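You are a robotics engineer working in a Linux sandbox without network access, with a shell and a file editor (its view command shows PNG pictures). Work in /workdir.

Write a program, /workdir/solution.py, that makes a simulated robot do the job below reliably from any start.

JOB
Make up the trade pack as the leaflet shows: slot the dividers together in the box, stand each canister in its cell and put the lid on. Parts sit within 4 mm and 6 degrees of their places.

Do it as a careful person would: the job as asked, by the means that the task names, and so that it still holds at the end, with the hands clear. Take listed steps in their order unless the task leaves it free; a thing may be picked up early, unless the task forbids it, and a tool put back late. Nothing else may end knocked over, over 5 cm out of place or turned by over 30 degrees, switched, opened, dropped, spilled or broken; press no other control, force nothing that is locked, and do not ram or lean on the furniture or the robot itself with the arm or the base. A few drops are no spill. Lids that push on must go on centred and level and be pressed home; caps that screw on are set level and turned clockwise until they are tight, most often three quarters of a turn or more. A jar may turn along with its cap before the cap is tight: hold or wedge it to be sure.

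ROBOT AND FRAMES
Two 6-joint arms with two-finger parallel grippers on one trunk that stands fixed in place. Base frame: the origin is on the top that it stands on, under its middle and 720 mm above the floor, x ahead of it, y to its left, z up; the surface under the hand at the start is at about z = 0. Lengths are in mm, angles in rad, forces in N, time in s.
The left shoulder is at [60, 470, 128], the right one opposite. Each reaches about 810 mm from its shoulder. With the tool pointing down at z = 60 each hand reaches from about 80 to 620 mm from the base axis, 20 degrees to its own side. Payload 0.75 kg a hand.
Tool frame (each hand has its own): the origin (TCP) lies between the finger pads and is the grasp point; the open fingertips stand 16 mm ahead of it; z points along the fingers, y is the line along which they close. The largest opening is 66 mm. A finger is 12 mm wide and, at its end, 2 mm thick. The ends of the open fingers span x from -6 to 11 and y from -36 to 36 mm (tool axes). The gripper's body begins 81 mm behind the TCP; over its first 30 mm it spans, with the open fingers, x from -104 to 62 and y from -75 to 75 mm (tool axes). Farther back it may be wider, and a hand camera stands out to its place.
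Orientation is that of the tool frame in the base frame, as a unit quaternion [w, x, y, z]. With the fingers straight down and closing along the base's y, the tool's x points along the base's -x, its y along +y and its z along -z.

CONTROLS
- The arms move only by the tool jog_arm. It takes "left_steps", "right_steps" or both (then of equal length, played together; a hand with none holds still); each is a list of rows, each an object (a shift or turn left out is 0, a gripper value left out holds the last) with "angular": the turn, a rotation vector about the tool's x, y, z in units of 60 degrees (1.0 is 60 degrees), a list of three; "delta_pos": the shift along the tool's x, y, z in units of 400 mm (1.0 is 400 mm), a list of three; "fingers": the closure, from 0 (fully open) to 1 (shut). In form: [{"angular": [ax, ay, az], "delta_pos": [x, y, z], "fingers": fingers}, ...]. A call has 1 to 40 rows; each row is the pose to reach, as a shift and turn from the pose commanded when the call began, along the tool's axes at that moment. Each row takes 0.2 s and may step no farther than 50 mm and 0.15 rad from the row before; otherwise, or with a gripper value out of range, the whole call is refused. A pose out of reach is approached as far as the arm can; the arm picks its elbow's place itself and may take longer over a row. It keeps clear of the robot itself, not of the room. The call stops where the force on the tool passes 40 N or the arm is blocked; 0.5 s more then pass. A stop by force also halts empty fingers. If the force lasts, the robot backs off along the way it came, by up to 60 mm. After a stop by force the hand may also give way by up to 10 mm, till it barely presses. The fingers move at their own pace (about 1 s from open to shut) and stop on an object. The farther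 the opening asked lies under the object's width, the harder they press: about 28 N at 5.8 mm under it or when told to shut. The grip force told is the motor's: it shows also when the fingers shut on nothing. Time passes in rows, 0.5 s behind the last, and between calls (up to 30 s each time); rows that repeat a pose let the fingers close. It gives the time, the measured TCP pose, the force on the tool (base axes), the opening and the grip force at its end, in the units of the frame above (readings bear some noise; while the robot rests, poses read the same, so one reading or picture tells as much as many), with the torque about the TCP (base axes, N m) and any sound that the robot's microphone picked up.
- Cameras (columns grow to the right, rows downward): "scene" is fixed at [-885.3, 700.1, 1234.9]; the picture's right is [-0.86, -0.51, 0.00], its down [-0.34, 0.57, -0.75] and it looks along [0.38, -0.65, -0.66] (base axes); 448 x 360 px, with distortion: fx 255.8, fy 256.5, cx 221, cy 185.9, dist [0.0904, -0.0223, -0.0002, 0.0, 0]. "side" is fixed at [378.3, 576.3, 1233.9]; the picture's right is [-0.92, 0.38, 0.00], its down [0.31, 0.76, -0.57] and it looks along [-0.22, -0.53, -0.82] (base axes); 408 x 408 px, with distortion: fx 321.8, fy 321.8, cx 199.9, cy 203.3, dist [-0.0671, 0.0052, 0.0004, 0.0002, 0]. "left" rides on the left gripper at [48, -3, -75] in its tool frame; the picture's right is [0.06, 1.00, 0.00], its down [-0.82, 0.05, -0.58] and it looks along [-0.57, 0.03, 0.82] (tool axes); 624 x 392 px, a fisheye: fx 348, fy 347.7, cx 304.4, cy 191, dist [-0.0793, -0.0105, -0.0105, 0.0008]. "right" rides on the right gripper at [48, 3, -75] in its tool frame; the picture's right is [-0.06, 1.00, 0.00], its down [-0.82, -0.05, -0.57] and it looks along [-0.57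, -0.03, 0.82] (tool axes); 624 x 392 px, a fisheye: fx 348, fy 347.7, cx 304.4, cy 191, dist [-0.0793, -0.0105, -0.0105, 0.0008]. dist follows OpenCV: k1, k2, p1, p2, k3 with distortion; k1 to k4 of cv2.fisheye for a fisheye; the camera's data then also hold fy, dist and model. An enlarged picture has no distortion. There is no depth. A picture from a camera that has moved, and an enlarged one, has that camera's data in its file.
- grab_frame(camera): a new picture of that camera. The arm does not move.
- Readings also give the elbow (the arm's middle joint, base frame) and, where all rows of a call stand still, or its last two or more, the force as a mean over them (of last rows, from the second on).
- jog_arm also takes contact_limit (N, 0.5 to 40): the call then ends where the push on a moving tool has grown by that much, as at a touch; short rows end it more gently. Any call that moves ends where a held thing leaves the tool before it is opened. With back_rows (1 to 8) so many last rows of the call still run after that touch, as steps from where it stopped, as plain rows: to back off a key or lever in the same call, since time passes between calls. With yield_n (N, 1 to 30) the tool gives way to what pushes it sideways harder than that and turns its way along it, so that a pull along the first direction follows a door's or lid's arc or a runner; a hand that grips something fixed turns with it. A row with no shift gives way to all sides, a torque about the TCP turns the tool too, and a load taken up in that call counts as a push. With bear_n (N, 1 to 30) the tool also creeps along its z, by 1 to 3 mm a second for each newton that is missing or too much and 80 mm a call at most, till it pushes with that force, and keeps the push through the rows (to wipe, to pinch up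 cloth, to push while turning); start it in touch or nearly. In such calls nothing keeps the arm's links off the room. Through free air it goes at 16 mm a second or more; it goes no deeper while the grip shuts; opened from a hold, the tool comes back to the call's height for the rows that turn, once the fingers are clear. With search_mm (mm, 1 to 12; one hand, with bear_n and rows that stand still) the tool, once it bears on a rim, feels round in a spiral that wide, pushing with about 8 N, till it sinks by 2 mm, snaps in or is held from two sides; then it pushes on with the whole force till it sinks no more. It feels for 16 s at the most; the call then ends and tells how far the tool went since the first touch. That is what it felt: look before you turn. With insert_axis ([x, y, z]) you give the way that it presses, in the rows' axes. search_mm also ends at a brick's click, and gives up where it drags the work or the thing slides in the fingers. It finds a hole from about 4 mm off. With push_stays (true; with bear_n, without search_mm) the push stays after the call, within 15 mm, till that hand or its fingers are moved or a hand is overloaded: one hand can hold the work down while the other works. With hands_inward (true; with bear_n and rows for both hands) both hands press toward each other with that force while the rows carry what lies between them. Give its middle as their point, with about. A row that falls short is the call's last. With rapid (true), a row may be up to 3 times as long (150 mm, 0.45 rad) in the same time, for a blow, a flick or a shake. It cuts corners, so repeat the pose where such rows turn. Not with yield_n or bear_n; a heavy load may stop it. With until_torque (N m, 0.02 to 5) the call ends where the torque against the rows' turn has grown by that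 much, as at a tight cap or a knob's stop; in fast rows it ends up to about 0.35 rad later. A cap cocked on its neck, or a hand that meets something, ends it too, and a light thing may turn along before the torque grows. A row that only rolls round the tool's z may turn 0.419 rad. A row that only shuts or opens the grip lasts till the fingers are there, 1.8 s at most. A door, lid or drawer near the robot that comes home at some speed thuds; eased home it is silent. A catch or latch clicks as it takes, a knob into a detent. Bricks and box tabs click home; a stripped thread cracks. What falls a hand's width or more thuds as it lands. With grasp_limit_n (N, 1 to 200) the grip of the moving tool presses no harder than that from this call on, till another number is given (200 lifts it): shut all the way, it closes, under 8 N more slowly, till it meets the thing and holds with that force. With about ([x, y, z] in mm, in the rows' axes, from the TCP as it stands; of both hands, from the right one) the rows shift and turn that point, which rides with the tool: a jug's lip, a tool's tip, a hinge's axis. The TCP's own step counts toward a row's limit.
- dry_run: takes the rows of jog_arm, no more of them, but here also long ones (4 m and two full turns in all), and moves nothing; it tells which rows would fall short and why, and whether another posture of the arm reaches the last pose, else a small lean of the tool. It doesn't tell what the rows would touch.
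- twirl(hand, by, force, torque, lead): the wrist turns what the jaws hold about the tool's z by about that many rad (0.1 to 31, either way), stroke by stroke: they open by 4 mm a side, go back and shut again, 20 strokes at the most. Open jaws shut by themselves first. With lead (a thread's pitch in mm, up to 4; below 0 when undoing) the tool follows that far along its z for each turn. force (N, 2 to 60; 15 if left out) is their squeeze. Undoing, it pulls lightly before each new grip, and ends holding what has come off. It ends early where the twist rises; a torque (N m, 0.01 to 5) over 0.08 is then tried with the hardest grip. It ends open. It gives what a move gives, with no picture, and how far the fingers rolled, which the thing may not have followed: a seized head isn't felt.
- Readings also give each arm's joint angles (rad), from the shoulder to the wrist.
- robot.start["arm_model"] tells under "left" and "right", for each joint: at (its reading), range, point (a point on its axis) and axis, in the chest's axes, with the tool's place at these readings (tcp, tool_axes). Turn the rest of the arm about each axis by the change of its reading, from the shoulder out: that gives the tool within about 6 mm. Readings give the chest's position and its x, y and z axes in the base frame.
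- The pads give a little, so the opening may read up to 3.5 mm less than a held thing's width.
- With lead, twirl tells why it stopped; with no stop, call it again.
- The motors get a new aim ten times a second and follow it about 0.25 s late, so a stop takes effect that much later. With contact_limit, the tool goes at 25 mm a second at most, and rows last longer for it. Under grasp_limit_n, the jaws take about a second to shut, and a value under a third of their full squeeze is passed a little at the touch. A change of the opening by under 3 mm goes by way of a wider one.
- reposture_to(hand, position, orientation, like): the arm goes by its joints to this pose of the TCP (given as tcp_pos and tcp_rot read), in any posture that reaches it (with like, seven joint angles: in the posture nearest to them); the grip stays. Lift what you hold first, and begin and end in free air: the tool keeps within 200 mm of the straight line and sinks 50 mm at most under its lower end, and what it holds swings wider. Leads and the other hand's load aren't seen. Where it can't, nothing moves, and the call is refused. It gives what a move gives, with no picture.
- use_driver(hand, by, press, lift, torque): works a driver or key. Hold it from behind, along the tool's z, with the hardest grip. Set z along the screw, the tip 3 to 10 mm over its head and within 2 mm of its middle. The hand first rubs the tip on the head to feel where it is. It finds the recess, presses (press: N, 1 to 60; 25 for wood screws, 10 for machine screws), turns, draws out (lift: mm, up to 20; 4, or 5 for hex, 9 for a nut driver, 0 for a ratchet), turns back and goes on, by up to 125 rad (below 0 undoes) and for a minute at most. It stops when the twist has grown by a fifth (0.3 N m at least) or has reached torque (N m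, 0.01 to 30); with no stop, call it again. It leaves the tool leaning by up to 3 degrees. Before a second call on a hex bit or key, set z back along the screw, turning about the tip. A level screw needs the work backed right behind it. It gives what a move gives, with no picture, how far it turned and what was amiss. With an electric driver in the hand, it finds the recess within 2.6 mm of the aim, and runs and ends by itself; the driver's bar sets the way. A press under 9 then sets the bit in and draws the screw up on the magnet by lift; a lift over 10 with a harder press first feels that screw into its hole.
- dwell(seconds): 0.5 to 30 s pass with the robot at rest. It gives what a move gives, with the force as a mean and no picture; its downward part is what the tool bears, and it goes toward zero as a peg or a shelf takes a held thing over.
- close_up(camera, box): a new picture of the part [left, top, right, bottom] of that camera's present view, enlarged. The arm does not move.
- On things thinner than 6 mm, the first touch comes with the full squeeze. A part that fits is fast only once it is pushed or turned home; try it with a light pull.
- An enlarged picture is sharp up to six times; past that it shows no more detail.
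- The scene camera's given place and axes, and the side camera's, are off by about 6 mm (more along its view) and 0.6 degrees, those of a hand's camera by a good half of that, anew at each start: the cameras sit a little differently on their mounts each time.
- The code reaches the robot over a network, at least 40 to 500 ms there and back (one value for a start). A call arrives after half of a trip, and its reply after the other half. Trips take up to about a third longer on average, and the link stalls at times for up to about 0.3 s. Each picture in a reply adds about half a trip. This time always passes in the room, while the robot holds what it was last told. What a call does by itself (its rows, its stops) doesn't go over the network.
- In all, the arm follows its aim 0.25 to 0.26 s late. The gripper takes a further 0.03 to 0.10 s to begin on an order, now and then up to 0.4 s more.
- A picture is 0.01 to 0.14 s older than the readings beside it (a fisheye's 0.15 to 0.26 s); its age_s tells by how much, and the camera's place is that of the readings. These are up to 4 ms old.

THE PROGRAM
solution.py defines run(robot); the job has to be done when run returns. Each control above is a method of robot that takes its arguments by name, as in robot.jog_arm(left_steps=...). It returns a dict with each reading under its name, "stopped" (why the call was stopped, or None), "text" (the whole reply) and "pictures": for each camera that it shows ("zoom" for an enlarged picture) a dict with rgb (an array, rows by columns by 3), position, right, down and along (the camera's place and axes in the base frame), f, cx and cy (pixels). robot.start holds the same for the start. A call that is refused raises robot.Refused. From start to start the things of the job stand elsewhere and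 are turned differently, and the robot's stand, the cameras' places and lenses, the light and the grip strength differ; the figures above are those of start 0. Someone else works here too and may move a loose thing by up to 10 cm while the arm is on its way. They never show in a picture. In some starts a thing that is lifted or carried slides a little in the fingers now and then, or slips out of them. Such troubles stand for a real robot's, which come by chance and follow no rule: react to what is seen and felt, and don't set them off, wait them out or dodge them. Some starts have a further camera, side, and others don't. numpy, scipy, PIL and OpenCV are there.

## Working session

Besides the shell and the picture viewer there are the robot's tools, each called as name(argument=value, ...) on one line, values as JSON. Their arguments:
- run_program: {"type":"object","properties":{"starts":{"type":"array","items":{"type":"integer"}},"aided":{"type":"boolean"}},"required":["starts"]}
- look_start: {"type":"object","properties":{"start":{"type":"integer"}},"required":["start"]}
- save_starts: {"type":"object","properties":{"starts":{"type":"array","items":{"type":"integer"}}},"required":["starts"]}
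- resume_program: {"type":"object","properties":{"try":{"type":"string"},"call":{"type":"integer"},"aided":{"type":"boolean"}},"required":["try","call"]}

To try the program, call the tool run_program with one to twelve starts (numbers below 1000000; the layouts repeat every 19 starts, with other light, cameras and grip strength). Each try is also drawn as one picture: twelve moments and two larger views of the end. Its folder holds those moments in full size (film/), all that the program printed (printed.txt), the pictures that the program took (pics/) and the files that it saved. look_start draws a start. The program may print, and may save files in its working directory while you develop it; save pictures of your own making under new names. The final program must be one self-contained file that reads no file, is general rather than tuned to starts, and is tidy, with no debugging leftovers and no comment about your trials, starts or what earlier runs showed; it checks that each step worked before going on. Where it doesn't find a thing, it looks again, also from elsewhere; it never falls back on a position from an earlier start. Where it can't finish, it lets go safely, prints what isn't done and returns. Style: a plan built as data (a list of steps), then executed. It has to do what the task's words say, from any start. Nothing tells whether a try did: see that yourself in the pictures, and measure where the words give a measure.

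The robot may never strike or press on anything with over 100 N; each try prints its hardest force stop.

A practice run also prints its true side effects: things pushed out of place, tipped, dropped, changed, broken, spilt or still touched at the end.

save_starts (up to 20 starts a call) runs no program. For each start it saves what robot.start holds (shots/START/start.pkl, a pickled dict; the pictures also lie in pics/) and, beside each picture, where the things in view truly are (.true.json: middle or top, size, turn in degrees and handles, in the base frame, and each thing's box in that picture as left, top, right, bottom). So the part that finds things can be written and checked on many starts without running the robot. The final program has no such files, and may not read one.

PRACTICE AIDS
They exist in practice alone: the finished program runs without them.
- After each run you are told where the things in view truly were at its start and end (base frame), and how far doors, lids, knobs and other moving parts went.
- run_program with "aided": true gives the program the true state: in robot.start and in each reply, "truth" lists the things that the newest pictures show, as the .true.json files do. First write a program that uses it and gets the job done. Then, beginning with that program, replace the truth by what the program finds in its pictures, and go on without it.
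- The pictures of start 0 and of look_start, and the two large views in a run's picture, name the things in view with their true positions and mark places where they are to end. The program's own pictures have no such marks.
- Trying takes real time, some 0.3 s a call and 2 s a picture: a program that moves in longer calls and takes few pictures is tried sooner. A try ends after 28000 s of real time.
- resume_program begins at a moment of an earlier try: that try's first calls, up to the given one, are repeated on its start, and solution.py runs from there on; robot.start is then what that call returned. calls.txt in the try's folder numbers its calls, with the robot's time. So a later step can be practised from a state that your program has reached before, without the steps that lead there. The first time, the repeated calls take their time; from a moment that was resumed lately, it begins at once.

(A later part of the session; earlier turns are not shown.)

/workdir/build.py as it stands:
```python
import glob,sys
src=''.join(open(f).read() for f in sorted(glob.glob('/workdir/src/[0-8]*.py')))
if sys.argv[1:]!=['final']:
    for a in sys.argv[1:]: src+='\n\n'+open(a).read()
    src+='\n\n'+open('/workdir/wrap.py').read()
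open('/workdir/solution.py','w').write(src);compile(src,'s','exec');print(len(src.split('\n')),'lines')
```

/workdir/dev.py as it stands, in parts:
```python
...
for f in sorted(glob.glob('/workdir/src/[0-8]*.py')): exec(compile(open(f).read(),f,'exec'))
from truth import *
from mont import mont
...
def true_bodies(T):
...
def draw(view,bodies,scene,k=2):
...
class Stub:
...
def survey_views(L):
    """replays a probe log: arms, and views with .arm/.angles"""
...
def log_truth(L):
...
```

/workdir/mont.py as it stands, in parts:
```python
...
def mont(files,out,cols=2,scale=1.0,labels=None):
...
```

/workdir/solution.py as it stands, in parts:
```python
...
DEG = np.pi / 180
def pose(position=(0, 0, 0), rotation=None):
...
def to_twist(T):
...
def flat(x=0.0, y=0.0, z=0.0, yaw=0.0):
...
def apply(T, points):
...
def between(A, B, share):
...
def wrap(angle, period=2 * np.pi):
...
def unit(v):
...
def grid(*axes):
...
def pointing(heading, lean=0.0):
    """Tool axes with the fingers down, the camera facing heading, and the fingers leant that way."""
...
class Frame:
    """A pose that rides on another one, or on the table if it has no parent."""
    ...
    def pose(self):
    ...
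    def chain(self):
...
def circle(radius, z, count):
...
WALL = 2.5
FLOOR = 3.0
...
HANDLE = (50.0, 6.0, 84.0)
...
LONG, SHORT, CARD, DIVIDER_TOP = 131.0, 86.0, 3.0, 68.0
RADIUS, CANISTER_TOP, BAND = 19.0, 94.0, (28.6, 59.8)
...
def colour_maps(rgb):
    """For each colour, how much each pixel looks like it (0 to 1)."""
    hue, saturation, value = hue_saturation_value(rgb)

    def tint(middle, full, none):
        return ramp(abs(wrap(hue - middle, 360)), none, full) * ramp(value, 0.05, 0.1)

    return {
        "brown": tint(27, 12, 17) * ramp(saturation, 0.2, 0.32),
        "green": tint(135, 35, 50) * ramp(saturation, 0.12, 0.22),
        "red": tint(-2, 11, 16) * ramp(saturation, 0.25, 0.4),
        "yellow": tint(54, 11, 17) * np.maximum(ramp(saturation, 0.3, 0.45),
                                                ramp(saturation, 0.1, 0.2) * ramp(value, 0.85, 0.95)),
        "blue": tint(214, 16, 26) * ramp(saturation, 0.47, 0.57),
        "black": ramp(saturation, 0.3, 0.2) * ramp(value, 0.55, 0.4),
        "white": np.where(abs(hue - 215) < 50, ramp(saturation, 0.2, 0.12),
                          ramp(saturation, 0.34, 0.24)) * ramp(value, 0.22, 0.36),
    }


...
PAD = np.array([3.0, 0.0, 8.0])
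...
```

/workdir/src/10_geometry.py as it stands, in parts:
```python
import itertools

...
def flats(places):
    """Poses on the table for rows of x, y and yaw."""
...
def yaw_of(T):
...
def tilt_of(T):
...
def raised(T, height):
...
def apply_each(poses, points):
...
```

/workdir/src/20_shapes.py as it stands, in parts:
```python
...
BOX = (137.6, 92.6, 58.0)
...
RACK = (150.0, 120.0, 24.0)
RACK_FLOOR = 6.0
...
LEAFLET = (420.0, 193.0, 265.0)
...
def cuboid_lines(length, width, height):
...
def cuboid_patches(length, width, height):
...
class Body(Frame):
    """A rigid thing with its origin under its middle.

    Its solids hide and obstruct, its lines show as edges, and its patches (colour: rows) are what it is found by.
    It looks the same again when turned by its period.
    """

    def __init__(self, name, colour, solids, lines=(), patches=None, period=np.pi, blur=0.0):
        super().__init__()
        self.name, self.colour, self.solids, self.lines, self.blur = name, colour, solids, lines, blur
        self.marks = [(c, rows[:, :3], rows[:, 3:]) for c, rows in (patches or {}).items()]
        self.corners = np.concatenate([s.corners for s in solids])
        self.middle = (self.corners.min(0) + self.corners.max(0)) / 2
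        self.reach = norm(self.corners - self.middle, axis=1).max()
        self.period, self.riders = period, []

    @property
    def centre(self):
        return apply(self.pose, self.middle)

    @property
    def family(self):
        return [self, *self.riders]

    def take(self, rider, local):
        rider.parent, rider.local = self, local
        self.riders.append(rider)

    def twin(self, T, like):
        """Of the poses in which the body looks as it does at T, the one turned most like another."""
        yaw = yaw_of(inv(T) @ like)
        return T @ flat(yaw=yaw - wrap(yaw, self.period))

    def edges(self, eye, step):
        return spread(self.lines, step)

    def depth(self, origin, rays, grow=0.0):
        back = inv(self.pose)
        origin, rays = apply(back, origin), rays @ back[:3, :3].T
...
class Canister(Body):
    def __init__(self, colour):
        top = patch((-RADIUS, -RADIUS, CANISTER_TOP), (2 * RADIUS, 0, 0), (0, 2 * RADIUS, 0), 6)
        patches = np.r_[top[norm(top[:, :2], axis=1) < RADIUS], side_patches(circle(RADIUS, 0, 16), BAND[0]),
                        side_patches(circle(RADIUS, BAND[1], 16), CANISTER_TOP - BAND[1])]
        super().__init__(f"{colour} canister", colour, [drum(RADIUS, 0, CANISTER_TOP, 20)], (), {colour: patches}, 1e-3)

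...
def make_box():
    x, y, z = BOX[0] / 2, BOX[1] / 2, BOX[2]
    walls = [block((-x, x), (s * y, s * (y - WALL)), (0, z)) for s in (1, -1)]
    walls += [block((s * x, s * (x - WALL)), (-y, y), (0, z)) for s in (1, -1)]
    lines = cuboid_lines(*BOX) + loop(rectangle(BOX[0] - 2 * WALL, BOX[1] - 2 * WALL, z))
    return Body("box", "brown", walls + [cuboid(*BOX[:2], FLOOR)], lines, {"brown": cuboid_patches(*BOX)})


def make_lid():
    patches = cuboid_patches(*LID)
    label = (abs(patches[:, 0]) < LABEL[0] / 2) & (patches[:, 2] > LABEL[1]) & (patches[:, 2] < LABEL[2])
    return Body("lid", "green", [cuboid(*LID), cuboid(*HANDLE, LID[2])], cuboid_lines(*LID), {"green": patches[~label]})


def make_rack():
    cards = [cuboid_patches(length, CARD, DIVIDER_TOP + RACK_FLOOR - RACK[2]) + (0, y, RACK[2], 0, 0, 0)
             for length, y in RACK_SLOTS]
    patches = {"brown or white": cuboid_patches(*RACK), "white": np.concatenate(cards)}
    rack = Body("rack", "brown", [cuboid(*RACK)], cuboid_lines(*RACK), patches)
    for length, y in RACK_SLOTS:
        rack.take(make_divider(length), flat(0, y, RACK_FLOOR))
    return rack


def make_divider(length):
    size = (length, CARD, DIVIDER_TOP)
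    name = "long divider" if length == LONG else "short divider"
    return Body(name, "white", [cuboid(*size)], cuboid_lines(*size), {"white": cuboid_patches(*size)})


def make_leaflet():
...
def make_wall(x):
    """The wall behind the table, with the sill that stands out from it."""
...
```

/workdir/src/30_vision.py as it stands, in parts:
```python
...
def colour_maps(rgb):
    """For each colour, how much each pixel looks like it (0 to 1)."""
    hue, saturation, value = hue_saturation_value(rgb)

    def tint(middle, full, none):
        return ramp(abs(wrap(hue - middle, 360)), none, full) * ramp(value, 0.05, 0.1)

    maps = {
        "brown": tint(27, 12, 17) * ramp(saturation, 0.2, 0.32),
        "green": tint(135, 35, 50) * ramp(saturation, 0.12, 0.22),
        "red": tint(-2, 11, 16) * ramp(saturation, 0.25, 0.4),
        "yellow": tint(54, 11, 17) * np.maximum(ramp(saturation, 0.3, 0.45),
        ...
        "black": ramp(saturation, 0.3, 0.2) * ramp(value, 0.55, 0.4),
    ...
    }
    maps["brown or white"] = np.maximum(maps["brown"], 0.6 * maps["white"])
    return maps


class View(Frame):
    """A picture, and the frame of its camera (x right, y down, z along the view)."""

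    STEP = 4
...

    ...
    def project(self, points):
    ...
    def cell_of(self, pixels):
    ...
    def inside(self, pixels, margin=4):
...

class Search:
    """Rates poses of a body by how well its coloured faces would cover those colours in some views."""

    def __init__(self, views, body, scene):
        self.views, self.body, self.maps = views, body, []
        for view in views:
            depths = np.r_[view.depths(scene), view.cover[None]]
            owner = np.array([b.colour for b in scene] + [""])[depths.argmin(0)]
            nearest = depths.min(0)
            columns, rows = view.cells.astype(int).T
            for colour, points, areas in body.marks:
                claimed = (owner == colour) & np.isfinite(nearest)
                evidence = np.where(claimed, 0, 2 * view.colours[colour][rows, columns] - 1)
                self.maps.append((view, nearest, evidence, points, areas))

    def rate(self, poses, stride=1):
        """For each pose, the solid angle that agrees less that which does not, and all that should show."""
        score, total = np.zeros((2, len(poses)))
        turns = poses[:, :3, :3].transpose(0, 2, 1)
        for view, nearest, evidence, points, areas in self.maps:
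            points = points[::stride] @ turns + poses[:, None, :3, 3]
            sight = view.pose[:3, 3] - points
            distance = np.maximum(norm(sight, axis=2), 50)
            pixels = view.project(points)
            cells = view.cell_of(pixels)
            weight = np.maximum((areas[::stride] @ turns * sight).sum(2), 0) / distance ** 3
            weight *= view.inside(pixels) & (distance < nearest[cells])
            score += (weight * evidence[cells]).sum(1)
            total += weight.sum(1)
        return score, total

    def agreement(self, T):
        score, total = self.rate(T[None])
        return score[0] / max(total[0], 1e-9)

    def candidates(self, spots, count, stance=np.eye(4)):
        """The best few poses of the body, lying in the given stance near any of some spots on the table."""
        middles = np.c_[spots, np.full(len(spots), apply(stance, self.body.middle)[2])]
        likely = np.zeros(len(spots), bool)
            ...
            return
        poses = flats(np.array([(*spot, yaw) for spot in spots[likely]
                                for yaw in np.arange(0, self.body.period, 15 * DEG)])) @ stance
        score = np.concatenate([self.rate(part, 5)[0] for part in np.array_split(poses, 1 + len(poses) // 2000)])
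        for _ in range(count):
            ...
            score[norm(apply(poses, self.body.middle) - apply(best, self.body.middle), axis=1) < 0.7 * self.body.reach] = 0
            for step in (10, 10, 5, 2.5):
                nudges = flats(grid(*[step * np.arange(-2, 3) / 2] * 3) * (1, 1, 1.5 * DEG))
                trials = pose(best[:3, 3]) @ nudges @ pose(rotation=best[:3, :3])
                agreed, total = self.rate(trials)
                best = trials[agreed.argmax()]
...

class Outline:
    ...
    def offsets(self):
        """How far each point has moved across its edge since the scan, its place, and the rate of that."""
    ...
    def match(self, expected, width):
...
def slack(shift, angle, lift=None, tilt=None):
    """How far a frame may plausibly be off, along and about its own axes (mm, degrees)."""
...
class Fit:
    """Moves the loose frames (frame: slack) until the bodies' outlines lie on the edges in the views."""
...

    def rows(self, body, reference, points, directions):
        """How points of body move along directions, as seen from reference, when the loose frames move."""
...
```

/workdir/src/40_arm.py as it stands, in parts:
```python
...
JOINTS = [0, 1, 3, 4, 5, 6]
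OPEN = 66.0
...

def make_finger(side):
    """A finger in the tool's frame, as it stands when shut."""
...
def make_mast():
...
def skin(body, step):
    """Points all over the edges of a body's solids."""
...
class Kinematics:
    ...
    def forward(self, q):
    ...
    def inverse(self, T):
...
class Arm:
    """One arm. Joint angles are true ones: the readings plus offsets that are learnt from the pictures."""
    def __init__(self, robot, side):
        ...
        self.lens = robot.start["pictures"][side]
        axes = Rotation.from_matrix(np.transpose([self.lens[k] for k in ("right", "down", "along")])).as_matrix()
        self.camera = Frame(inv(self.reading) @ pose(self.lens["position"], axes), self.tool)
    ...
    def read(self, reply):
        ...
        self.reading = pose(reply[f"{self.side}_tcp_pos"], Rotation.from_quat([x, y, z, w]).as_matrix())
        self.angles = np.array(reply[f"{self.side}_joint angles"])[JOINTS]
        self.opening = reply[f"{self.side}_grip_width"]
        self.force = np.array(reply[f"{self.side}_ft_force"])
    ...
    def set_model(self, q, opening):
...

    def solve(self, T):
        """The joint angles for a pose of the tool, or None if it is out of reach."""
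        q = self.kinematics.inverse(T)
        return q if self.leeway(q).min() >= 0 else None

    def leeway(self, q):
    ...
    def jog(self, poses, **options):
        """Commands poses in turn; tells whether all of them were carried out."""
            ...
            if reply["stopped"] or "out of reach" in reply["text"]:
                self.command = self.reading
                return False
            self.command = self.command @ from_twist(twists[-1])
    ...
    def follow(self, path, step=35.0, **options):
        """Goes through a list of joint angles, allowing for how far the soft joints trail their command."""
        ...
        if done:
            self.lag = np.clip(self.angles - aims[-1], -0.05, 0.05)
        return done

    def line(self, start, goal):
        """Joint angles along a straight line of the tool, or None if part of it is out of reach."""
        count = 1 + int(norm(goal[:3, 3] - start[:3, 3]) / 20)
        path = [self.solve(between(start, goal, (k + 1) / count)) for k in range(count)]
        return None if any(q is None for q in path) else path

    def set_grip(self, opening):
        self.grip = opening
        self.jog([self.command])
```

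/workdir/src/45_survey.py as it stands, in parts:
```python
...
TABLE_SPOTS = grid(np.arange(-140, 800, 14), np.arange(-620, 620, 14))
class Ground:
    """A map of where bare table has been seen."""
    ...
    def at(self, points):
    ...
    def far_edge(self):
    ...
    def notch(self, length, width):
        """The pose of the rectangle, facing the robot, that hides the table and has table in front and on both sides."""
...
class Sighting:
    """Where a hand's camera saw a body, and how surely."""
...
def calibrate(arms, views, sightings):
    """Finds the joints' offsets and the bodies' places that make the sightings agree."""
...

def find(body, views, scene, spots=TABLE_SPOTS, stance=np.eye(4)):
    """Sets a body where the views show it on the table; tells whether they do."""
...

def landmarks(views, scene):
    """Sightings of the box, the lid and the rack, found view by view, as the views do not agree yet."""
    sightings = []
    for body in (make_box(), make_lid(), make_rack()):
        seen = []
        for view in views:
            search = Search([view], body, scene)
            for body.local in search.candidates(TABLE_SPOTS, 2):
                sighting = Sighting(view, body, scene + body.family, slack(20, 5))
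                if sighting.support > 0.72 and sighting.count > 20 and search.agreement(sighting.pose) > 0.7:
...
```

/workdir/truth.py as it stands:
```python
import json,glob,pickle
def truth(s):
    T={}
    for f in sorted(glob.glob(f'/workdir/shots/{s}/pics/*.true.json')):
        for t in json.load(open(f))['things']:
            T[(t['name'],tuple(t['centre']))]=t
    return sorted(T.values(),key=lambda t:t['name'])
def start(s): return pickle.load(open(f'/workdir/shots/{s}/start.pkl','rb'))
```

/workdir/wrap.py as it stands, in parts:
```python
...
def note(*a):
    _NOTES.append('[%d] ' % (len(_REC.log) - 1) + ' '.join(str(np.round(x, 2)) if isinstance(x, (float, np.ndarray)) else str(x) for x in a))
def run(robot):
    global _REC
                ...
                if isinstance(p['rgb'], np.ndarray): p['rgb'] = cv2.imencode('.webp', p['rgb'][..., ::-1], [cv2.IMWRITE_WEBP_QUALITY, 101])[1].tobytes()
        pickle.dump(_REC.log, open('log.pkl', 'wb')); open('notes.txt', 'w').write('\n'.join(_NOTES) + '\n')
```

```bash
cd /workdir && python3 - <<'E'
p='src/20_shapes.py';s=open(p).read()
s=s.replace("its patches (colour: rows) are","its patches are").replace("patches=None, period","patches=(), period")
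s=s.replace("        self.marks = [(c, rows[:, :3], rows[:, 3:]) for c, rows in (patches or {}).items()]\n","")
s=s.replace("self.period, self.riders = period, []","self.patches, self.period, self.riders = patches, period, []")
s=s.replace("{colour: patches}","patches").replace('{"brown": cuboid_patches(*BOX)}',"cuboid_patches(*BOX)").replace('{"green": patches[~label]}',"patches[~label]").replace('{"white": cuboid_patches(*size)}',"cuboid_patches(*size)")
a=s.index("    cards = [");b=s.index("    rack = Body");s=s[:a]+s[b:]
s=s.replace("cuboid_lines(*RACK), patches)","cuboid_lines(*RACK), cuboid_patches(*RACK))")
s=s.replace("        rack.take(make_divider(length), flat(0, y, RACK_FLOOR))","        divider = make_divider(length)\n        divider.local = flat(0, y, RACK_FLOOR)\n        divider.attach(rack)")
s=s.replace('''    def take(self, rider, local):
        rider.parent, rider.local = self, local
        self.riders.append(rider)
''','''    @property
    def carrier(self):
        return self.parent if isinstance(self.parent, Body) else self

    def attach(self, parent):
        if isinstance(self.parent, Body):
            self.parent.riders.remove(self)
        super().attach(parent)
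        if isinstance(parent, Body):
            parent.riders.append(self)

    def twins(self, T):
        """The poses in which the body looks as it does at T."""
        return [T @ flat(yaw=yaw) for yaw in np.arange(0, 359 * DEG, max(self.period, 15 * DEG))]
''')
s=s.replace('"""Of the poses in which the body looks as it does at T, the one turned most like another."""','"""The twin of T that is turned most like another pose."""')
open(p,'w').write(s)

p='src/30_vision.py';s=open(p).read()
s=s.replace("    maps = {\n        \"brown\"","    return {\n        \"brown\"").replace('''    maps["brown or white"] = np.maximum(maps["brown"], 0.6 * maps["white"])
    return maps
''','')
a=s.index("class Search");b=s.index("    def agreement")
s=s[:a]+'''class Search:
    """Rates poses of a body by how well its faces, and its riders', would cover their colours in some views."""

    def __init__(self, views, body, scene):
        self.views, self.body, self.maps = views, body, []
        scene = [b for b in scene if b not in body.family]
        patches = {body.colour: body.patches}
        for rider in body.riders:
            rows = np.c_[apply(rider.local, rider.patches[:, :3]), rider.patches[:, 3:] @ rider.local[:3, :3].T]
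            patches[rider.colour] = np.r_[rows[rows[:, 2] > 2 * body.middle[2]], patches.get(rider.colour, rows[:0])]
        for view in views:
            depths = np.r_[view.depths(scene), view.cover[None]]
            nearest = depths.min(0)
            owner = np.where(np.isfinite(nearest), np.array([b.colour for b in scene] + [""])[depths.argmin(0)], "")
            columns, rows = view.cells.astype(int).T
            shown = {colour: view.colours[colour][rows, columns] for colour in patches}
            any_colour = 0.6 * np.max(list(shown.values()), 0)
            for colour in patches:
                evidence = np.where(owner == colour, 0, 2 * np.maximum(shown[colour], any_colour) - 1)
                self.maps.append((view, nearest, evidence, patches[colour]))

    def rate(self, poses, stride=1):
        """For each pose, the solid angle that agrees less that which does not, and all that should show."""
        score, total = np.zeros((2, len(poses)))
        for view, nearest, evidence, patches in self.maps:
            seen = view.inside(view.project(apply(poses, self.body.middle)), -120)
            points = apply_each(poses[seen], patches[::stride, :3])
            areas = patches[::stride, 3:] @ poses[seen, :3, :3].swapaxes(1, 2)
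            sight = view.pose[:3, 3] - points
            distance = np.maximum(norm(sight, axis=2), 50)
            pixels = view.project(points)
            cells = view.cell_of(pixels)
            weight = np.maximum((areas * sight).sum(2), 0) / distance ** 3 * (view.inside(pixels) & (distance < nearest[cells]))
            score[seen] += (weight * evidence[cells]).sum(1)
            total[seen] += weight.sum(1)
        return score, total

'''+s[b:]
s=s.replace("self.rate(part, 5)","self.rate(part, 7)")
s=s.replace('''            for step in (10, 10, 5, 2.5):
                nudges = flats(grid(*[step * np.arange(-2, 3) / 2] * 3) * (1, 1, 1.5 * DEG))
''','''            for step in (9, 9, 5, 5, 2.5, 1.5):
                nudges = flats(grid(*[(0, -step, step)] * 3) * (1, 1, min(1.3 * DEG, self.body.period)))
''')
open(p,'w').write(s)

p='src/45_survey.py';s=open(p).read()
a=s.index("def find");b=s.index("def landmarks")
s=s[:a]+'''def open_spots(spots, scene):
    """Those of the spots on the table on which nothing stands."""
    points = np.c_[spots, np.full(len(spots), 2.0)]
    return spots[np.min([b.distance(points) for b in scene], 0) > 8]


def find(body, views, scene, spots=TABLE_SPOTS, stance=np.eye(4)):
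    """Sets a body where the views show it on the table; tells whether they do."""
    scene = [b for b in scene if b not in body.family]
    before, search = body.local, Search(views, body, scene)
    for body.local in search.candidates(open_spots(spots, scene), 4, stance):
        fit = Fit(views, body.family, scene + body.family, {body: slack(15, 6, 3, 1)}, span=14)
        support, count = fit.support()
        note("find", body.name, body.centre, support, count, search.agreement(body.pose))  #dev
        if support > 0.5 and count > 15 and search.agreement(body.pose) > 0.5:
            return True
    body.local = before
    return False


def face_right_way(body, views, scene):
    """Turns a body round if its riders fit the views better so."""
    twins = np.array(body.twins(body.local))
    body.local = twins[Search(views, body, scene).rate(twins)[0].argmax()]


'''+s[b:]
s=s.replace('''def landmarks(views, scene):
    """Sightings of the box, the lid and the rack, found view by view, as the views do not agree yet."""
    sightings = []
    for body in (make_box(), make_lid(), make_rack()):
''','''def landmarks(bodies, views, scene):
    """Sightings of some bodies that have no double, found view by view, as the views do not agree yet."""
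    sightings, spots = [], open_spots(TABLE_SPOTS, scene)
    for body in bodies:
''').replace("search.candidates(TABLE_SPOTS, 2):\n","search.candidates(spots, 2):\n")
open(p,'w').write(s)
p='src/30_vision.py';s=open(p).read()
s=s.replace('''        poses = flats(np.array([(*spot, yaw) for spot in spots[likely]
                                for yaw in np.arange(0, self.body.period, 15 * DEG)])) @ stance''','''        yaws = np.arange(0, 2 * np.pi if self.body.riders else self.body.period, 15 * DEG)
        poses = flats(np.array([(*spot, yaw) for spot in spots[likely] for yaw in yaws])) @ stance''')
open(p,'w').write(s)

p='src/40_arm.py';s=open(p).read()
s=s.replace('''        self.angles = np.array(reply[f"{self.side}_joint angles"])[JOINTS]
''','''        axes = self.kinematics.forward(np.array(reply[f"{self.side}_joint angles"])[JOINTS])[:3, :3]
        self.angles = self.kinematics.inverse(pose(self.reading[:3, 3], axes))
''')
s=s.replace("                self.command = self.reading\n","                self.command, self.lag = self.reading, np.zeros(6)\n")
s=s.replace("            self.lag = np.clip(self.angles - aims[-1], -0.05, 0.05)\n","            self.lag = np.clip(self.angles - aims[-1], -0.05, 0.05)\n        record('move', self.side, aims[0], aims[-1], self.angles, path[-1] - self.q, self.force)  #dev\n")
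s=s.replace('''    def set_grip(self, opening):
        self.grip = opening
        self.jog([self.command])''','''    def move(self, goal, step=20.0, **options):
        path = self.line(self.tool.pose, goal)
        if path is None:
            raise Trouble("it is out of reach")
        return self.follow(path, step, **options)

    def set_grip(self, opening):
        self.grip = opening
        self.jog([self.command])

    def adopt(self):
        """Takes over the pose that a fit has given to the tool."""
        self.trim = self.kinematics.inverse(self.tool.pose) - self.angles - self.offsets''')
s=s.replace('''        path = [self.solve(between(start, goal, (k + 1) / count)) for k in range(count)]''','''        path = [self.solve(between(start, goal, (k + 1) / count), -0.1) for k in range(count)]''')
s=s.replace("    def solve(self, T):","    def solve(self, T, margin=0.0):").replace("self.leeway(q).min() >= 0 else","self.leeway(q).min() >= margin else")
s=s.replace("def make_finger",'''class Trouble(Exception):
    """Something kept a step from going as planned."""


def make_finger''')
open(p,'w').write(s)

s=open('wrap.py').read()
s=s.replace("def run(robot):","_DATA = []\ndef record(*a): _DATA.append((len(_REC.log) - 1,) + a)\n_SHOTS = [0]\ndef overlay(fit, views):\n    for v in views:\n        im = cv2.resize(v.rgb[..., ::-1].clip(0, 255).astype(np.uint8), None, fx=1.5, fy=1.5)\n        for o in fit.outlines:\n            if o.view is v:\n                now, pts, _ = o.offsets(); pl, w = o.match(now, 1.)\n                for p, ww, bd in zip(v.project(pts), w, o.border): cv2.circle(im, tuple(np.round(((p + .5) * 1.5 - .5) * 16).astype(int)), 18, ((0, 255, 0) if bd else (255, 255, 0)) if ww > .12 else (255, 0, 255), -1, cv2.LINE_AA, 4)\n        cv2.imwrite('o%03d_%s.jpg'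 % (len(_REC.log) - 1, v.arm.side[0]), im)\ndef run(robot):")
s=s.replace("open('notes.txt'","pickle.dump(_DATA, open('data.pkl', 'wb')); open('notes.txt'")
open('wrap.py','w').write(s)
s=open('build.py').read()
s=s.replace("open('/workdir/solution.py'","else: src=''.join(l for l in src.splitlines(True) if not l.rstrip().endswith('#dev'))\nopen('/workdir/solution.py'")
open('build.py','w').write(s)
s=open('dev.py').read()
s=s.replace("from truth import *","note=print\ndef record(*a): pass\ndef overlay(*a): pass\nfrom truth import *")
open('dev.py','w').write(s)
E
cat > src/50_bench.py <<'E'


# ---------------------------------------------------------------- looking and moving about

# Poses of the left hand (x, y, z, heading, lean); the right hand's mirror them.
PARK = (250, 420, 290, -20, 0)
SURVEY = [(170, 400, 300, 0, 5), (230, 130, 260, 80, 0), (170, 220, 300, -10, 5),
          (200, 80, 250, -30, 5), (200, 300, 280, -80, 0), (260, 250, 280, -165, 0)]
CRUISE = 122.0
MARGIN = 14.0
TOOL_SLACK = slack(2.5, 0.5)
STANDING_SLACK = slack(8, 4, 0.2, 0.1)
RIDING_SLACK = slack(1.0, 0.7, 0.5, 1.0)
HELD_SLACK = np.array([3, 0.6, 3, 1.0 * DEG, 3 * DEG, 1.0 * DEG])


def posture(arm, x, y, z, heading, lean):
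    return arm.kinematics.inverse(pose((x, arm.sign * y, z), pointing(arm.sign * heading * DEG, lean * DEG)))


class Bench:
    """The robot, and what it knows of the things on its table."""

    def __init__(self, robot):
        self.robot = robot
        self.arms = [Arm(robot, side) for side in ("left", "right")]
        self.mast, self.leaflet = make_mast(), make_leaflet()
        self.box, self.lid, self.rack = make_box(), make_lid(), make_rack()
        self.canisters = [Canister(colour) for colour in ("red", "blue", "yellow") for _ in range(2)]
        self.parts = [*self.rack.riders, *self.canisters, self.lid]
        self.fixtures, self.missing = [self.mast], [self.box, self.lid, self.rack, *self.canisters]

    @property
    def things(self):
        return [b for b in (self.box, self.rack, *self.parts) if b.carrier not in self.missing]

    @property
    def scene(self):
        return self.fixtures + self.things

    def other(self, arm):
        return self.arms[arm is self.arms[0]]

    # Looking

    def photograph(self, arm, points=None):
        """A picture from the hand's camera, enlarged to some points if any are given."""
        if points is None:
            return self.robot.grab_frame(camera=arm.side)["pictures"][arm.side]
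        finder = View(arm.lens, None, arm.camera)
        pixels = np.clip(finder.project(points), 0, finder.size)
        side = min(int(np.ptp(pixels, axis=0).max()) + 30, int(finder.size.min()))
        corner = np.clip((pixels.min(0) + pixels.max(0) - side) // 2, 0, finder.size - side).astype(int)
        return self.robot.close_up(camera=arm.side, box=np.r_[corner, corner + side].tolist())["pictures"]["zoom"]

    def look(self, arm, points=None):
        picture = self.photograph(arm, points)
        swivel = np.eye(3) if points is None else arm.mount[:3, :3].T @ arm.reading[:3, :3].T @ axes_of(picture)
        in_the_way = [b for a in self.arms for b in a.bodies if b is not arm.palm]
        view = View(picture, pose(rotation=swivel), arm.camera, arm.gains, in_the_way)
        view.arm, view.joints = arm, arm.angles
        return view

    def tune_camera(self, arm):
        """Finds how the camera sits on the hand, from where it shows the fingers, and its colour cast."""
        pictures = [arm.lens, self.photograph(arm)]
        gains = [g for g in map(white_balance, (p["rgb"] for p in pictures)) if g is not None]
        arm.gains = np.mean(gains, 0) if gains else arm.gains
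        views = [View(p, None, arm.camera, arm.gains) for p in pictures]
        fit = Fit(views, arm.fingers, arm.fingers, {arm.camera: slack(5, 0.2)}, span=50)
        note("mount", to_twist(inv(arm.mount) @ arm.camera.local)[:3], *fit.support(), arm.gains)  #dev

    def survey(self):
        """Looks the table over with both hands; finds the things, and the joints' offsets from how the views agree."""
        views = []
        for arm in self.arms:
            arm.follow([posture(arm, *PARK)])
            self.tune_camera(arm)
        for arm in self.arms:
            for stop in SURVEY:
                arm.follow([posture(arm, *stop)])
                views.append(self.look(arm))
                views[-1].attach(None)
            arm.follow([posture(arm, *PARK)])
        self.make_sense_of(views)

    def make_sense_of(self, views):
        self.leaflet.local = Ground(views).notch(*LEAFLET[:2])
        self.fixtures = [self.mast, self.leaflet]
        sightings = landmarks([self.box, self.lid, self.rack], views, self.fixtures)
        calibrate(self.arms, views, sightings)
        self.leaflet.local = Ground(views).notch(*LEAFLET[:2])
        for body in list(self.missing):
            nearby = TABLE_SPOTS[norm(TABLE_SPOTS - body.pose[:2, 3], axis=1) < 20]
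            sighted = any(s.body is body for s in sightings)
            if sighted and find(body, views, self.scene, nearby) or find(body, views, self.scene):
                self.missing.remove(body)
        sightings = [Sighting(v, b, self.scene, slack(10, 3)) for v in views for b in self.things if b.parent is None]
        calibrate(self.arms, views, [s for s in sightings if s.support > 0.72 and s.count > 12])
        ground = Ground(views)
        self.leaflet.local = ground.notch(*LEAFLET[:2])
        self.fixtures.append(make_wall(ground.far_edge() - 15))
        for arm in self.arms:
            arm.set_model(arm.q, arm.opening)
            note("offsets", arm.offsets / DEG)  #dev
        note("leaflet", self.leaflet.centre, ground.far_edge(), [b.name for b in self.missing])  #dev

    def vantage(self, arm, target, bearing=None, spread=30.0):
        """Brings an empty hand to where its camera has a clear view of a point, best from along a given line."""
        options = []
        for heading, lean, distance in grid(np.arange(-180, 180, 15) * DEG, np.array([0, 15, 25]) * DEG, (250, 310, 390, 480)):
            R = pointing(heading, lean)
            eye = target - distance * R @ arm.camera.local[:3, 2]
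            q = arm.solve(pose(eye - R @ arm.camera.local[:3, 3], R))
            if q is not None and eye[2] > CRUISE + 70:
                off = 0 if bearing is None else abs(wrap(heading - bearing, np.pi))
                cost = (off / 0.6) ** 2 + abs(lean - 0.26) + distance / 150 + 0.15 * abs(q - arm.q).max()
                options.append((cost, q, eye))
        marks = target + grid(*[(-spread, spread)] * 2, (0, spread))
        blockers = self.fixtures + self.other(arm).bodies[2:]
        for _, q, eye in sorted(options, key=lambda option: option[0]):
            hidden = np.min([b.depth(eye, unit(marks - eye)) for b in blockers], 0) < norm(marks - eye, axis=1)
            if hidden.mean() < 0.2 and self.gap(arm, q, OPEN) > MARGIN:
                if abs(q - arm.q).max() < 0.06 or self.travel(arm, q, OPEN):
                    return True
        return False

    # Moving

    def gap(self, arm, q, opening, load=(), without=(), alone=False):
        """How much room the arm and its load have at these joint angles."""
        points, radii = arm.points(q, opening, load)
        low, high = points.min(0) - 90, points.max(0) + 90
        bodies = [(b, 0) for b in self.things if b not in without and arm.tool not in b.chain()]
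        bodies += [(b, 10) for b in self.fixtures] + [(b, 22) for b in self.other(arm).bodies if not alone]
        near = [(b, spare) for b, spare in bodies if norm(b.centre - np.clip(b.centre, low, high)) < b.reach]
        return min([50.0] + [(b.distance(points) - radii).min() - spare for b, spare in near])

    def passable(self, arm, a, b, room):
        """Whether the way between two sets of joint angles is no tighter than its ends, or the margin."""
        count = 2 + int((abs(b - a) * (550, 550, 400, 200, 200, 110)).max() / 15)
        needed = min(MARGIN, room(a) - 2, room(b) - 2)
        return all(room(q) >= needed for q in np.linspace(a, b, count + 1)[1:-1])

    def ways_up(self, arm, q, room, load):
        """Joint angles, in order of preference, to which the arm can rise from q so as to clear all that stands."""
        T = arm.kinematics.forward(q)
        rise = max(0.0, CRUISE - arm.points(q, OPEN, load)[0][:, 2].min())
        inward = unit((arm.kinematics.shoulder - T[:3, 3]) * (1, 1, 0))
        for back, more in ((0, 0), (30, 0), (60, 0), (0, 60), (110, 10), (60, 70), (170, 50), (250, 70)):
            high = arm.solve(pose(back * inward + (0, 0, rise + more)) @ T, -0.05)
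            if high is not None and room(high) > 5 and self.passable(arm, q, high, room):
                yield high

    def travel(self, arm, goal, opening=None):
        """Takes the arm up, across and down to these joint angles; tells whether there was a way."""
        load = apply(arm.held.local, skin(arm.held, 15)) if arm.held else ()
        room = functools.partial(self.gap, arm, opening=max(arm.opening, opening or 0), load=load)
        ends = list(itertools.islice(self.ways_up(arm, goal, room, load), 6))
        for first in self.ways_up(arm, arm.q, room, load):
            for last in ends:
                if self.passable(arm, first, last, room):
                    arm.grip = arm.grip if opening is None else opening
                    arm.trim = np.zeros(6) if abs(goal - arm.q).max() > 0.5 else arm.trim
                    if not arm.follow([first, last, goal], 25.0 if arm.held else 35.0):
                        raise Trouble("the arm was stopped on its way")
                    return True
        return False

    def park(self, arm):
        return self.travel(arm, posture(arm, *PARK), OPEN)

    def approach(self, arm, poses, opening=None):
        """Travels to the first of some poses, with the other arm out of the way of them all."""
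        stops = [arm.solve(T, -0.1) for T in poses]
        if any(q is None for q in stops):
            raise Trouble("it is out of reach")
        crowded = min(self.gap(arm, q, OPEN, without=self.things) - self.gap(arm, q, OPEN, without=self.things, alone=True)
                      for q in stops) < 0
        if crowded or not self.travel(arm, stops[0], opening):
            if not (self.park(self.other(arm)) and self.travel(arm, stops[0], opening)):
                raise Trouble("there is no clear way")
E
python3 - <<'E'
p='/workdir/src/40_arm.py';s=open(p).read()
a=s.index("        axes = Rotation.from_matrix(np.transpose([self.lens");b=s.index("    @property\n    def bodies")
s=s[:a]+'''        self.mount = inv(self.reading) @ pose(self.lens["position"], axes_of(self.lens))
        self.camera = Frame(self.mount, self.tool)

'''+s[b:]
open(p,'w').write(s)
p='/workdir/src/30_vision.py';s=open(p).read()
s=s.replace("class View(Frame)",'''def axes_of(picture):
    return Rotation.from_matrix(np.transpose([picture[k] for k in ("right", "down", "along")])).as_matrix()


class View(Frame)''')
open(p,'w').write(s)
E
cat runs/008_start97/pics/026_right.json | tr -d ' \n'; echo; cat $(ls runs/007_start29/pics/*zoom.json | head -1) | tr -d ' \n'
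```

```text
{"position":[116.0,-220.0,366.8],"right":[-0.1096,0.9939,0.0088],"down":[0.762,0.0783,0.6428],"along":[0.6382,0.0772,-0.7661],"f":348.0,"cx":304.4,"cy":191.0,"fy":347.7,"dist":[-0.0793,-0.0105,-0.0105,0.0008],"model":"fisheye","age_s":0.213}
{"position":[262.6,428.0,330.3],"right":[0.598,0.8015,-0.0073],"down":[0.6644,-0.4905,0.564],"along":[0.4484,-0.3422,-0.8257],"f":603.1,"cx":312.9,"cy":314.2,"age_s":0.226}
```

```bash
cd /workdir && sed -i 's/^import itertools/import functools\nimport itertools\nfrom collections import namedtuple/' src/10_geometry.py && python3 - <<'E'
p='/workdir/src/50_bench.py';s=open(p).read()
s=s.replace('''    def vantage(''','''    def locate(self, views, bodies, give=None):
        """Fits some bodies, their riders and the hands to fresh views; tells whether the views bear the bodies out."""
        loose = {view.arm.tool: TOOL_SLACK for view in views}
        for body in bodies:
            loose.update({rider: RIDING_SLACK for rider in body.carrier.riders})
            loose[body.carrier] = STANDING_SLACK if body.carrier.parent is None else HELD_SLACK
        loose.update(give or {})
        fit = Fit(views, [f for f in loose if isinstance(f, Body)], self.scene, loose, span=32)
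        supports = [fit.support(body) for body in bodies]
        note("locate", *[f"{b.name} {s:.2f}/{n} {to_twist(inv(fit.priors[fit.frames.index(b)]) @ b.local)[:3]}" for b, (s, n) in zip(bodies, supports)], "tools", *[to_twist(inv(p) @ f.local)[:3] for p, f in zip(fit.priors[:len(views)], fit.frames)])  #dev
        overlay(fit, views)  #dev
        if any(support < 0.6 or count < 10 for support, count in supports):
            fit.undo()
            return False
        for view in views:
            view.arm.adopt()
        return True

    def review(self, view):
        """Notices things that are no longer where they were, and finds them again if the view shows them."""
        for body in self.things:
            if body.parent is None:
                (score,), (total,) = Search([view], body, self.scene).rate(body.pose[None])
                if total * norm(body.centre - view.pose[:3, 3]) ** 2 > 900 and score < 0.2 * total:
                    note("gone", body.name, body.centre, score / total)  #dev
                    self.missing.append(body)
        for body in list(self.missing):
            if find(body, [view], self.scene):
                self.missing.remove(body)

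    def seek(self):
        """Looks for the missing things, first where they last were, then all over the table."""
        stops = [np.array([x, y, 40.0]) for x in (250, 450, 50) for y in (-150, 150, -400, 400)]
        for body in list(self.missing):
            last = np.r_[body.centre[:2], 40.0]
            nearest = sorted(stops, key=lambda stop: norm(stop - last))
            for target, bearing in [(last, None), (last, 0.0), (last, np.pi / 2)] + [(stop, None) for stop in nearest]:
                if body not in self.missing:
                    break
                for arm in sorted(self.arms, key=lambda a: norm(a.kinematics.shoulder - target)):
                    if not arm.held and self.vantage(arm, target, bearing, 390):
                        self.review(self.look(arm))
                        break

    def vantage(''')
s=s.replace("bearing=None, spread=30.0):","bearing=None, wanted=250):").replace("+ distance / 150 +","+ abs(distance - wanted) / 150 +").replace("grid(*[(-spread, spread)] * 2, (0, spread))","grid((-30, 30), (-30, 30), (-20, 20))")
open(p,'w').write(s)
p='/workdir/src/30_vision.py';s=open(p).read()
s=s.replace('''    def rows(self''','''    def undo(self):
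        for frame, prior in zip(self.frames, self.priors):
            frame.local = prior

    def rows(self''')
open(p,'w').write(s)
p='/workdir/src/45_survey.py';s=open(p).read()
s=s.replace('''search.agreement(body.pose) > 0.5:
''','''search.agreement(body.pose) > 0.5:
            place = body.local @ inv(stance)
            body.local = flat(*place[:2, 3], 0, yaw_of(place)) @ stance
''')
open(p,'w').write(s)
E
cat > src/60_packer.py <<'E'


# ---------------------------------------------------------------- handling the things

Grip = namedtuple("Grip", "points width opening lift")
Handling = namedtuple("Handling", "arm grasp start goal")

GRIPS = {
    "box": Grip([(0, 45, 45), (0, -45, 45)], WALL, 24, 15),
    "long divider": Grip([(0, 0, 54)], CARD, 24, 26),
    "short divider": Grip([(-22, 0, 54), (22, 0, 54)], CARD, 24, 26),
    "lid": Grip([(0, 0, 71)], HANDLE[1], 30, 15),
    **{f"{colour} canister": Grip([(0, 0, 86)], 2 * RADIUS, 60, 15) for colour in ("red", "blue", "yellow")},
}
LEANS = (0, 10, 20, 30, 38)
HOVER = 50.0


def backed(T, distance):
    """The tool's pose, drawn back along its fingers."""
    return T @ pose((0, 0, -distance))


def grasps(part, leans):
    """Poses of the tool in the part's frame, best first."""
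    for lean in leans:
        R = pointing(0, lean * DEG)
        for point in GRIPS[part.name].points:
            yield pose(point - R @ PAD, R)


class Packer(Bench):
    """Picks things up, sets them down and fits them into the box."""

    def best_of(self, arm, part, grasp, places, opening, rise, least):
        """The one of a part's poses at which the arm handles it with most ease, or None."""
        load = apply(inv(grasp), skin(part, 15))
        options = []
        for place in places:
            T = place @ grasp
            stops = [arm.solve(stop) for stop in (T, backed(T, HOVER), raised(T, rise))]
            if all(q is not None for q in stops):
                room = min(self.gap(arm, q, opening, without=[part], alone=True) for q in stops)
                if room >= least:
                    strain = abs(stops[0][3]) + 0.3 * stops[0][5] ** 2
                    options.append((strain - min(room, 15) / 4, place, stops[2]))
        room = functools.partial(self.gap, arm, opening=GRIPS[part.name].width, load=load, without=[part], alone=True)
        for _, place, lifted in sorted(options, key=lambda option: option[0]):
            if any(True for _ in self.ways_up(arm, lifted, room, load)):
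                return place
        return None

    def handling(self, part, goals, rise, leans=LEANS):
        """An arm and a grasp that serve both where the part stands and at one of the goals, or None."""
        grip = GRIPS[part.name]
        for grasp in grasps(part, leans):
            for arm in sorted(self.arms, key=lambda a: norm(a.kinematics.shoulder - part.centre)):
                goal = self.best_of(arm, part, grasp, goals, grip.width + 4, rise, 0.0)
                start = None if goal is None else self.best_of(arm, part, grasp, part.twins(part.pose), grip.opening, grip.lift, 4.0)
                if start is not None:
                    return Handling(arm, grasp, start, goal)
        return None

    def pick_up(self, part, how):
        arm, grip = how.arm, GRIPS[part.name]
        part.local = part.local @ inv(part.pose) @ how.start
        self.approach(arm, [backed(part.pose @ how.grasp, d) for d in (HOVER, 0)], OPEN)
        view = self.look(arm)
        there = self.locate([view], [part])
        self.review(view)
        for distance in (28, 0):
            if not there:
                break
            arm.grip = grip.opening
            if not arm.move(backed(part.pose @ how.grasp, distance), 8):
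                raise Trouble("the fingers met something")
            there = self.locate([self.look(arm)], [part])
        if not there:
            raise Trouble("it is not where it was")
        if norm((inv(part.pose @ how.grasp) @ arm.tool.pose)[:3, 3] / (1.5, 1, 2.5)) > 1:
            arm.move(part.pose @ how.grasp)
        note("grasp error", to_twist(inv(part.pose @ how.grasp) @ arm.tool.pose) / (1, 1, 1, DEG, DEG, DEG))  #dev
        arm.set_grip(0.0)
        note("gripped", arm.opening)  #dev
        if not max(0.8, grip.width - 4.5) < arm.opening < grip.width + 2.5:
            raise Trouble("the fingers did not close on it")
        part.attach(arm.tool)
        part.local = pose((0, -apply(part.local @ how.grasp, PAD)[1], 0)) @ part.local
        arm.held = part
        if not arm.move(raised(arm.tool.pose, grip.lift), 10):
            raise Trouble("it did not come up")

    def carry(self, arm, goal, step=10.0, **options):
        """Moves the held part straight to a pose."""
        return arm.move(goal @ inv(arm.held.local), step, **options)

    def let_go(self, arm, carrier=None):
        part, arm.held = arm.held, None
        part.attach(carrier)
        arm.set_grip(GRIPS[part.name].width + 7)
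        arm.move(backed(arm.tool.pose, HOVER), 12)

    def set_down(self, part, how):
        arm = how.arm
        self.approach(arm, [raised(how.goal, h) @ inv(part.local) for h in (20, 0)])
        self.carry(arm, raised(how.goal, -2), 6)
        self.let_go(arm)
        part.local = flat(*part.pose[:2, 3], 0, yaw_of(part.pose))
        arm.set_grip(OPEN)
        if not self.locate([self.look(arm)], [part]):
            raise Trouble("it does not stand where it was set down")

    def measure(self, arm, part, seat, give=None):
        """The part's pose in the frame of its seat in the box, as both hands' cameras show it."""
        points = np.concatenate([apply(b.pose, b.corners) for b in (self.box, part)])
        views = [self.look(a, points) for a in (self.other(arm), arm)]
        if not self.locate(views, [self.box, part], give):
            raise Trouble("it, or the box, does not show where it should")
        miss = inv(self.box.pose @ seat) @ part.pose
        note("  miss", to_twist(miss) / (1, 1, 1, DEG, DEG, DEG), "F", arm.force, "w", arm.opening)  #dev
        record("measure", part.name, part.pose, self.box.pose, seat, arm.side)  #dev
        return miss

    def insert(self, part, how, seat, stages):
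        arm = how.arm
        self.approach(arm, [raised(self.box.pose @ seat, h) @ inv(part.local) for h in (stages[0], 0)])
        bearing = yaw_of(part.pose) + (np.pi / 4 if part is self.lid else np.pi / 2)
        if not self.vantage(self.other(arm), apply(self.box.pose, (*seat[:2, 3], 70)), bearing):
            raise Trouble("the other hand gets no view of the box")
        for height in stages:
            if height != stages[0]:
                self.carry(arm, raised(self.box.pose @ seat, height), 6, contact_limit=20)
            for _ in range(3):
                miss = self.measure(arm, part, seat)
                if norm(miss[:2, 3]) < (0.6 if height + seat[2, 3] > BOX[2] else 2.0):
                    break
                self.carry(arm, raised(self.box.pose @ seat, height))
        self.carry(arm, raised(self.box.pose @ seat, -2), 6, contact_limit=20)
        self.measure(arm, part, seat)
        self.let_go(arm, self.box)
        self.measure(arm, part, seat, {part: slack(3, 3)})

    def free_places(self, body, spots, yaws, room, without=()):
        """Poses on the table at which a body would have some room all round."""
        ring = skin(body, 20)
        others = [b for b in self.scene + [a.foot for a in self.arms] if b not in (*body.family, *without)]
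        poses = flats(np.array([(*spot, yaw) for spot in spots for yaw in yaws]))
        for other in others:
            poses = poses[other.distance(apply_each(poses, ring)).min(1) > room]
        return poses

    def strain(self, T):
        """How far beyond easy reach of both hands a pose of the box is."""
        return sum(max(0.0, norm((T[:3, 3] - arm.kinematics.shoulder)[:2]) - 505) for arm in self.arms)

    def bring_box(self):
        box, now = self.box, self.box.pose
        loose = [b for b in self.things if b in (*self.canisters, self.lid)]
        spots = grid(np.arange(160, 321, 20), np.arange(-80, 81, 20))
        poses = self.free_places(box, spots, yaw_of(now) + np.arange(-60, 61, 20) * DEG, 22, loose)
        blocked = np.array([b.distance(apply_each(poses, skin(box, 20))).min(1) < 18 for b in loose])
        blocked |= np.array([norm(poses[:, :2, 3] - b.pose[:2, 3], axis=1) < 60 for b in loose])
        costs = [self.strain(T) + 40 + 45 * n + 0.1 * norm((T - now)[:3, 3]) + 8 * abs(yaw_of(inv(now) @ T))
                 for T, n in zip(poses, blocked.sum(0))]
        for k in np.argsort(costs):
            if costs[k] >= self.strain(now):
                return
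            note("box to", poses[k][:2, 3], yaw_of(poses[k]) / DEG, costs[k], self.strain(now), blocked[:, k].sum())  #dev
            if not blocked[:, k].any():
                how = self.handling(box, [poses[k]], 20)
                if how:
                    self.pick_up(box, how)
                    self.set_down(box, how)
                    return

    def fit_part(self, name, place, stages):
        seat = flat(*place[:3], place[3] * DEG)
        turns = np.arange(0, 360, 90 if "canister" in name else 180) * DEG
        goals = [self.box.pose @ seat @ flat(yaw=yaw) for yaw in turns]
        for part in sorted((p for p in self.things if p.name == name and p.parent is not self.box), key=lambda p: norm(p.centre - self.box.centre)):
            how = self.handling(part, goals, stages[0])
            if how:
                note("==", name, how.arm.side, part.centre, "lean", 180 - tilt_of(how.grasp) / DEG, yaw_of(how.start) / DEG, yaw_of(how.goal) / DEG)  #dev
                seat = inv(self.box.pose) @ how.goal
                self.pick_up(part, how)
                self.insert(part, how, seat, stages)
                return
        raise Trouble("no hand can take it to its place")
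E
cat > src/70_plan.py <<'E'


# ---------------------------------------------------------------- the plan

Step = namedtuple("Step", "words action details")

CELL = 22.4


def build_plan():
    """The leaflet's steps. Places are x, y, z and yaw in the box's frame; stages are heights to stop and look at."""
    plan = [Step("box within reach of both hands", Packer.bring_box, ()),
            Step("long divider in the box", Packer.fit_part, ("long divider", (0, 0, FLOOR, 0), (66, 42)))]
    for side, word in ((1, "first"), (-1, "second")):
        plan.append(Step(f"{word} short divider slotted in", Packer.fit_part,
                         ("short divider", (side * CELL, 0, FLOOR, 90), (76, 62, 42, 20))))
    for colour, column in (("yellow", 0), ("red", 2), ("blue", -2)):
        for side, word in ((1, "first"), (-1, "second")):
            plan.append(Step(f"{word} {colour} canister in its cell", Packer.fit_part,
                             (f"{colour} canister", (side * column * CELL, side * CELL, FLOOR, 45), (106, 76, 45))))
    plan.append(Step("lid on", Packer.fit_part, ("lid", (0, 0, 42, 0), (66, 24))))
    return plan


def run(robot):
    packer = Packer(robot)
    packer.survey()
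    packer.seek()
    for step in build_plan():
        try:
            step.action(packer, *step.details)
        except Trouble as trouble:
            print(f"Not done: {step.words} ({trouble}).")
            return
E
cat > sim.py <<'E'
# offline: survey from a probe log, then check that every step has a handling
from dev import *
import dev
def bench_from(s,quiet=True):
    L=load(sorted(glob.glob(f'runs/*_start{s}'))[0]);arms,V=survey_views(L)
    P=Packer(Stub(L[0][2]));P.arms=list(arms.values())
    if quiet: dev.note=lambda *a:None
    t=time.time();P.make_sense_of(V);dev.note=print;return P,L,V,time.time()-t
if __name__=='__main__':
  for s in sys.argv[1:]:
    P,L,V,t=bench_from(s);TB=true_bodies(log_truth(L));out=[]
    for b in P.things:
        c=min([t for t in TB if t.name==b.name],key=lambda t:norm(t.centre-b.centre));d=(b.centre-c.centre)[:2];out.append(f'{b.name[:3]} {d[0]:.0f},{d[1]:.0f}')
    print(s,round(t),[b.name for b in P.missing],'|'.join(out))
E
export OMP_NUM_THREADS=1 OPENBLAS_NUM_THREADS=1; python3 sim.py 95 96 97 98 99 > /tmp/a 2>&1 & python3 sim.py 100 101 102 103 104 > /tmp/b 2>&1; wait; cat /tmp/a /tmp/b; python3 build.py
```

```text
95 19 [] box 1,2|rac 1,3|lon 1,4|sho 1,3|sho 1,3|red 2,2|red 3,2|blu 2,1|blu 3,4|yel 2,1|yel 3,3|lid 2,3
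96 17 [] box 5,4|rac 3,4|lon 3,4|sho 3,4|sho 3,3|red 4,2|red 7,2|blu 6,1|blu 8,2|yel 5,2|yel 4,3|lid 6,4
97 14 [] box -5,1|rac -6,2|lon -94,18|sho -6,2|sho 38,-6|red -4,-0|red -4,0|blu -4,0|blu -1,2|yel -3,1|yel -2,-0|lid -4,-0
98 14 [] box -2,2|rac -1,2|lon -1,2|sho -1,2|sho -1,2|red -2,1|red -4,2|blu -4,2|blu -4,1|yel -2,1|yel -3,1|lid -4,0
99 14 [] box -5,1|rac -6,1|lon -6,0|sho -6,1|sho -6,1|red -6,0|red -5,-0|blu -5,1|blu -4,1|yel -5,1|yel -5,0|lid -5,1
100 17 [] box 4,0|rac 4,1|lon -85,-10|sho 4,1|sho 49,6|red 5,0|red 3,-2|blu 2,-0|blu 2,0|yel 3,-1|yel 4,-2|lid 4,-3
101 16 ['yellow canister'] box 4,2|rac 3,3|lon 3,3|sho 3,3|sho 3,3|red 5,2|red 4,1|blu 5,2|blu 5,1|yel 5,2|lid 6,3
102 17 [] box 3,-2|rac 6,-2|lon -65,52|sho 6,-2|sho 42,-30|red -0,-1|red 1,-1|blu -1,-2|blu 1,-7|yel -3,-4|yel -2,-1|lid -1,-4
103 15 [] box 8,5|rac 8,5|lon 8,5|sho 8,5|sho 8,6|red 8,3|red 6,3|blu 8,4|blu 11,2|yel 8,3|yel 9,3|lid 8,3
104 12 ['yellow canister', 'yellow canister'] box 2,-2|rac 4,-3|lon 4,-3|sho 4,-3|sho 3,-2|red -1,-4|red -2,-4|blu 3,-3|blu 2,-4|lid -0,-5
1475 lines
```

```bash
cd /workdir && python3 - <<'E'
p='/workdir/src/30_vision.py';s=open(p).read()
s=s.replace('''                trials = pose(best[:3, 3]) @ nudges @ pose(rotation=best[:3, :3])
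''','''                trials = pose(best[:3, 3]) @ np.r_[nudges, [flat(yaw=np.pi)]] @ pose(rotation=best[:3, :3])
''')
open(p,'w').write(s)
p='/workdir/src/45_survey.py';s=open(p).read()
a=s.index("def face_right_way");b=s.index("def landmarks");s=s[:a]+s[b:]
open(p,'w').write(s)
E
cat > t7.py <<'E'
from sim import *
ims=[]
for s in (101,104):
    P,L,V,t=bench_from(s)
    for b in P.missing: find(b,V,P.scene)
    b=P.missing[0];b.local=next(Search(V,b,P.scene).candidates(TABLE_SPOTS,1));f=Fit(V,[b],P.scene+[b],{b:slack(15,6,3,1)},span=14)
    for v in V:
        px=v.project(b.centre)
        if v.inside(px): ims.append(cv2.getRectSubPix(draw(v,[b],P.scene+[b]),(220,220),tuple(px*2)));print(f.support(view=v),round(Search([v],b,P.scene).agreement(b.pose),2),end=';')
mont(ims,'v/a.png',7,1)
E
python3 t7.py | sed 's/np.float64//g'
```

```text
find yellow canister [126.19 166.49  45.8 ] 0.8167026609082685 299 0.44314736256394055
((0.7717003292507596), 72) 0.04;((0.9120943705240886), 30) 0.62;((0.8539011137826102), 56) 0.5;((0.8222222328186035), 36) 0.72;((0.8111566716974432), 55) 0.65;((0.7554595947265625), 35) 0.69;((0.0), 0) 0.0;Traceback (most recent call last):
  File "/workdir/t7.py", line 6, in <module>
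    b=P.missing[0];b.local=next(Search(V,b,P.scene).candidates(TABLE_SPOTS,1));f=Fit(V,[b],P.scene+[b],{b:slack(15,6,3,1)},span=14)
                           ~~~~^^^^^^^^^^^^^^^^^^^^^^^^^^^^^^^^^^^^^^^^^^^^^^^
StopIteration
```

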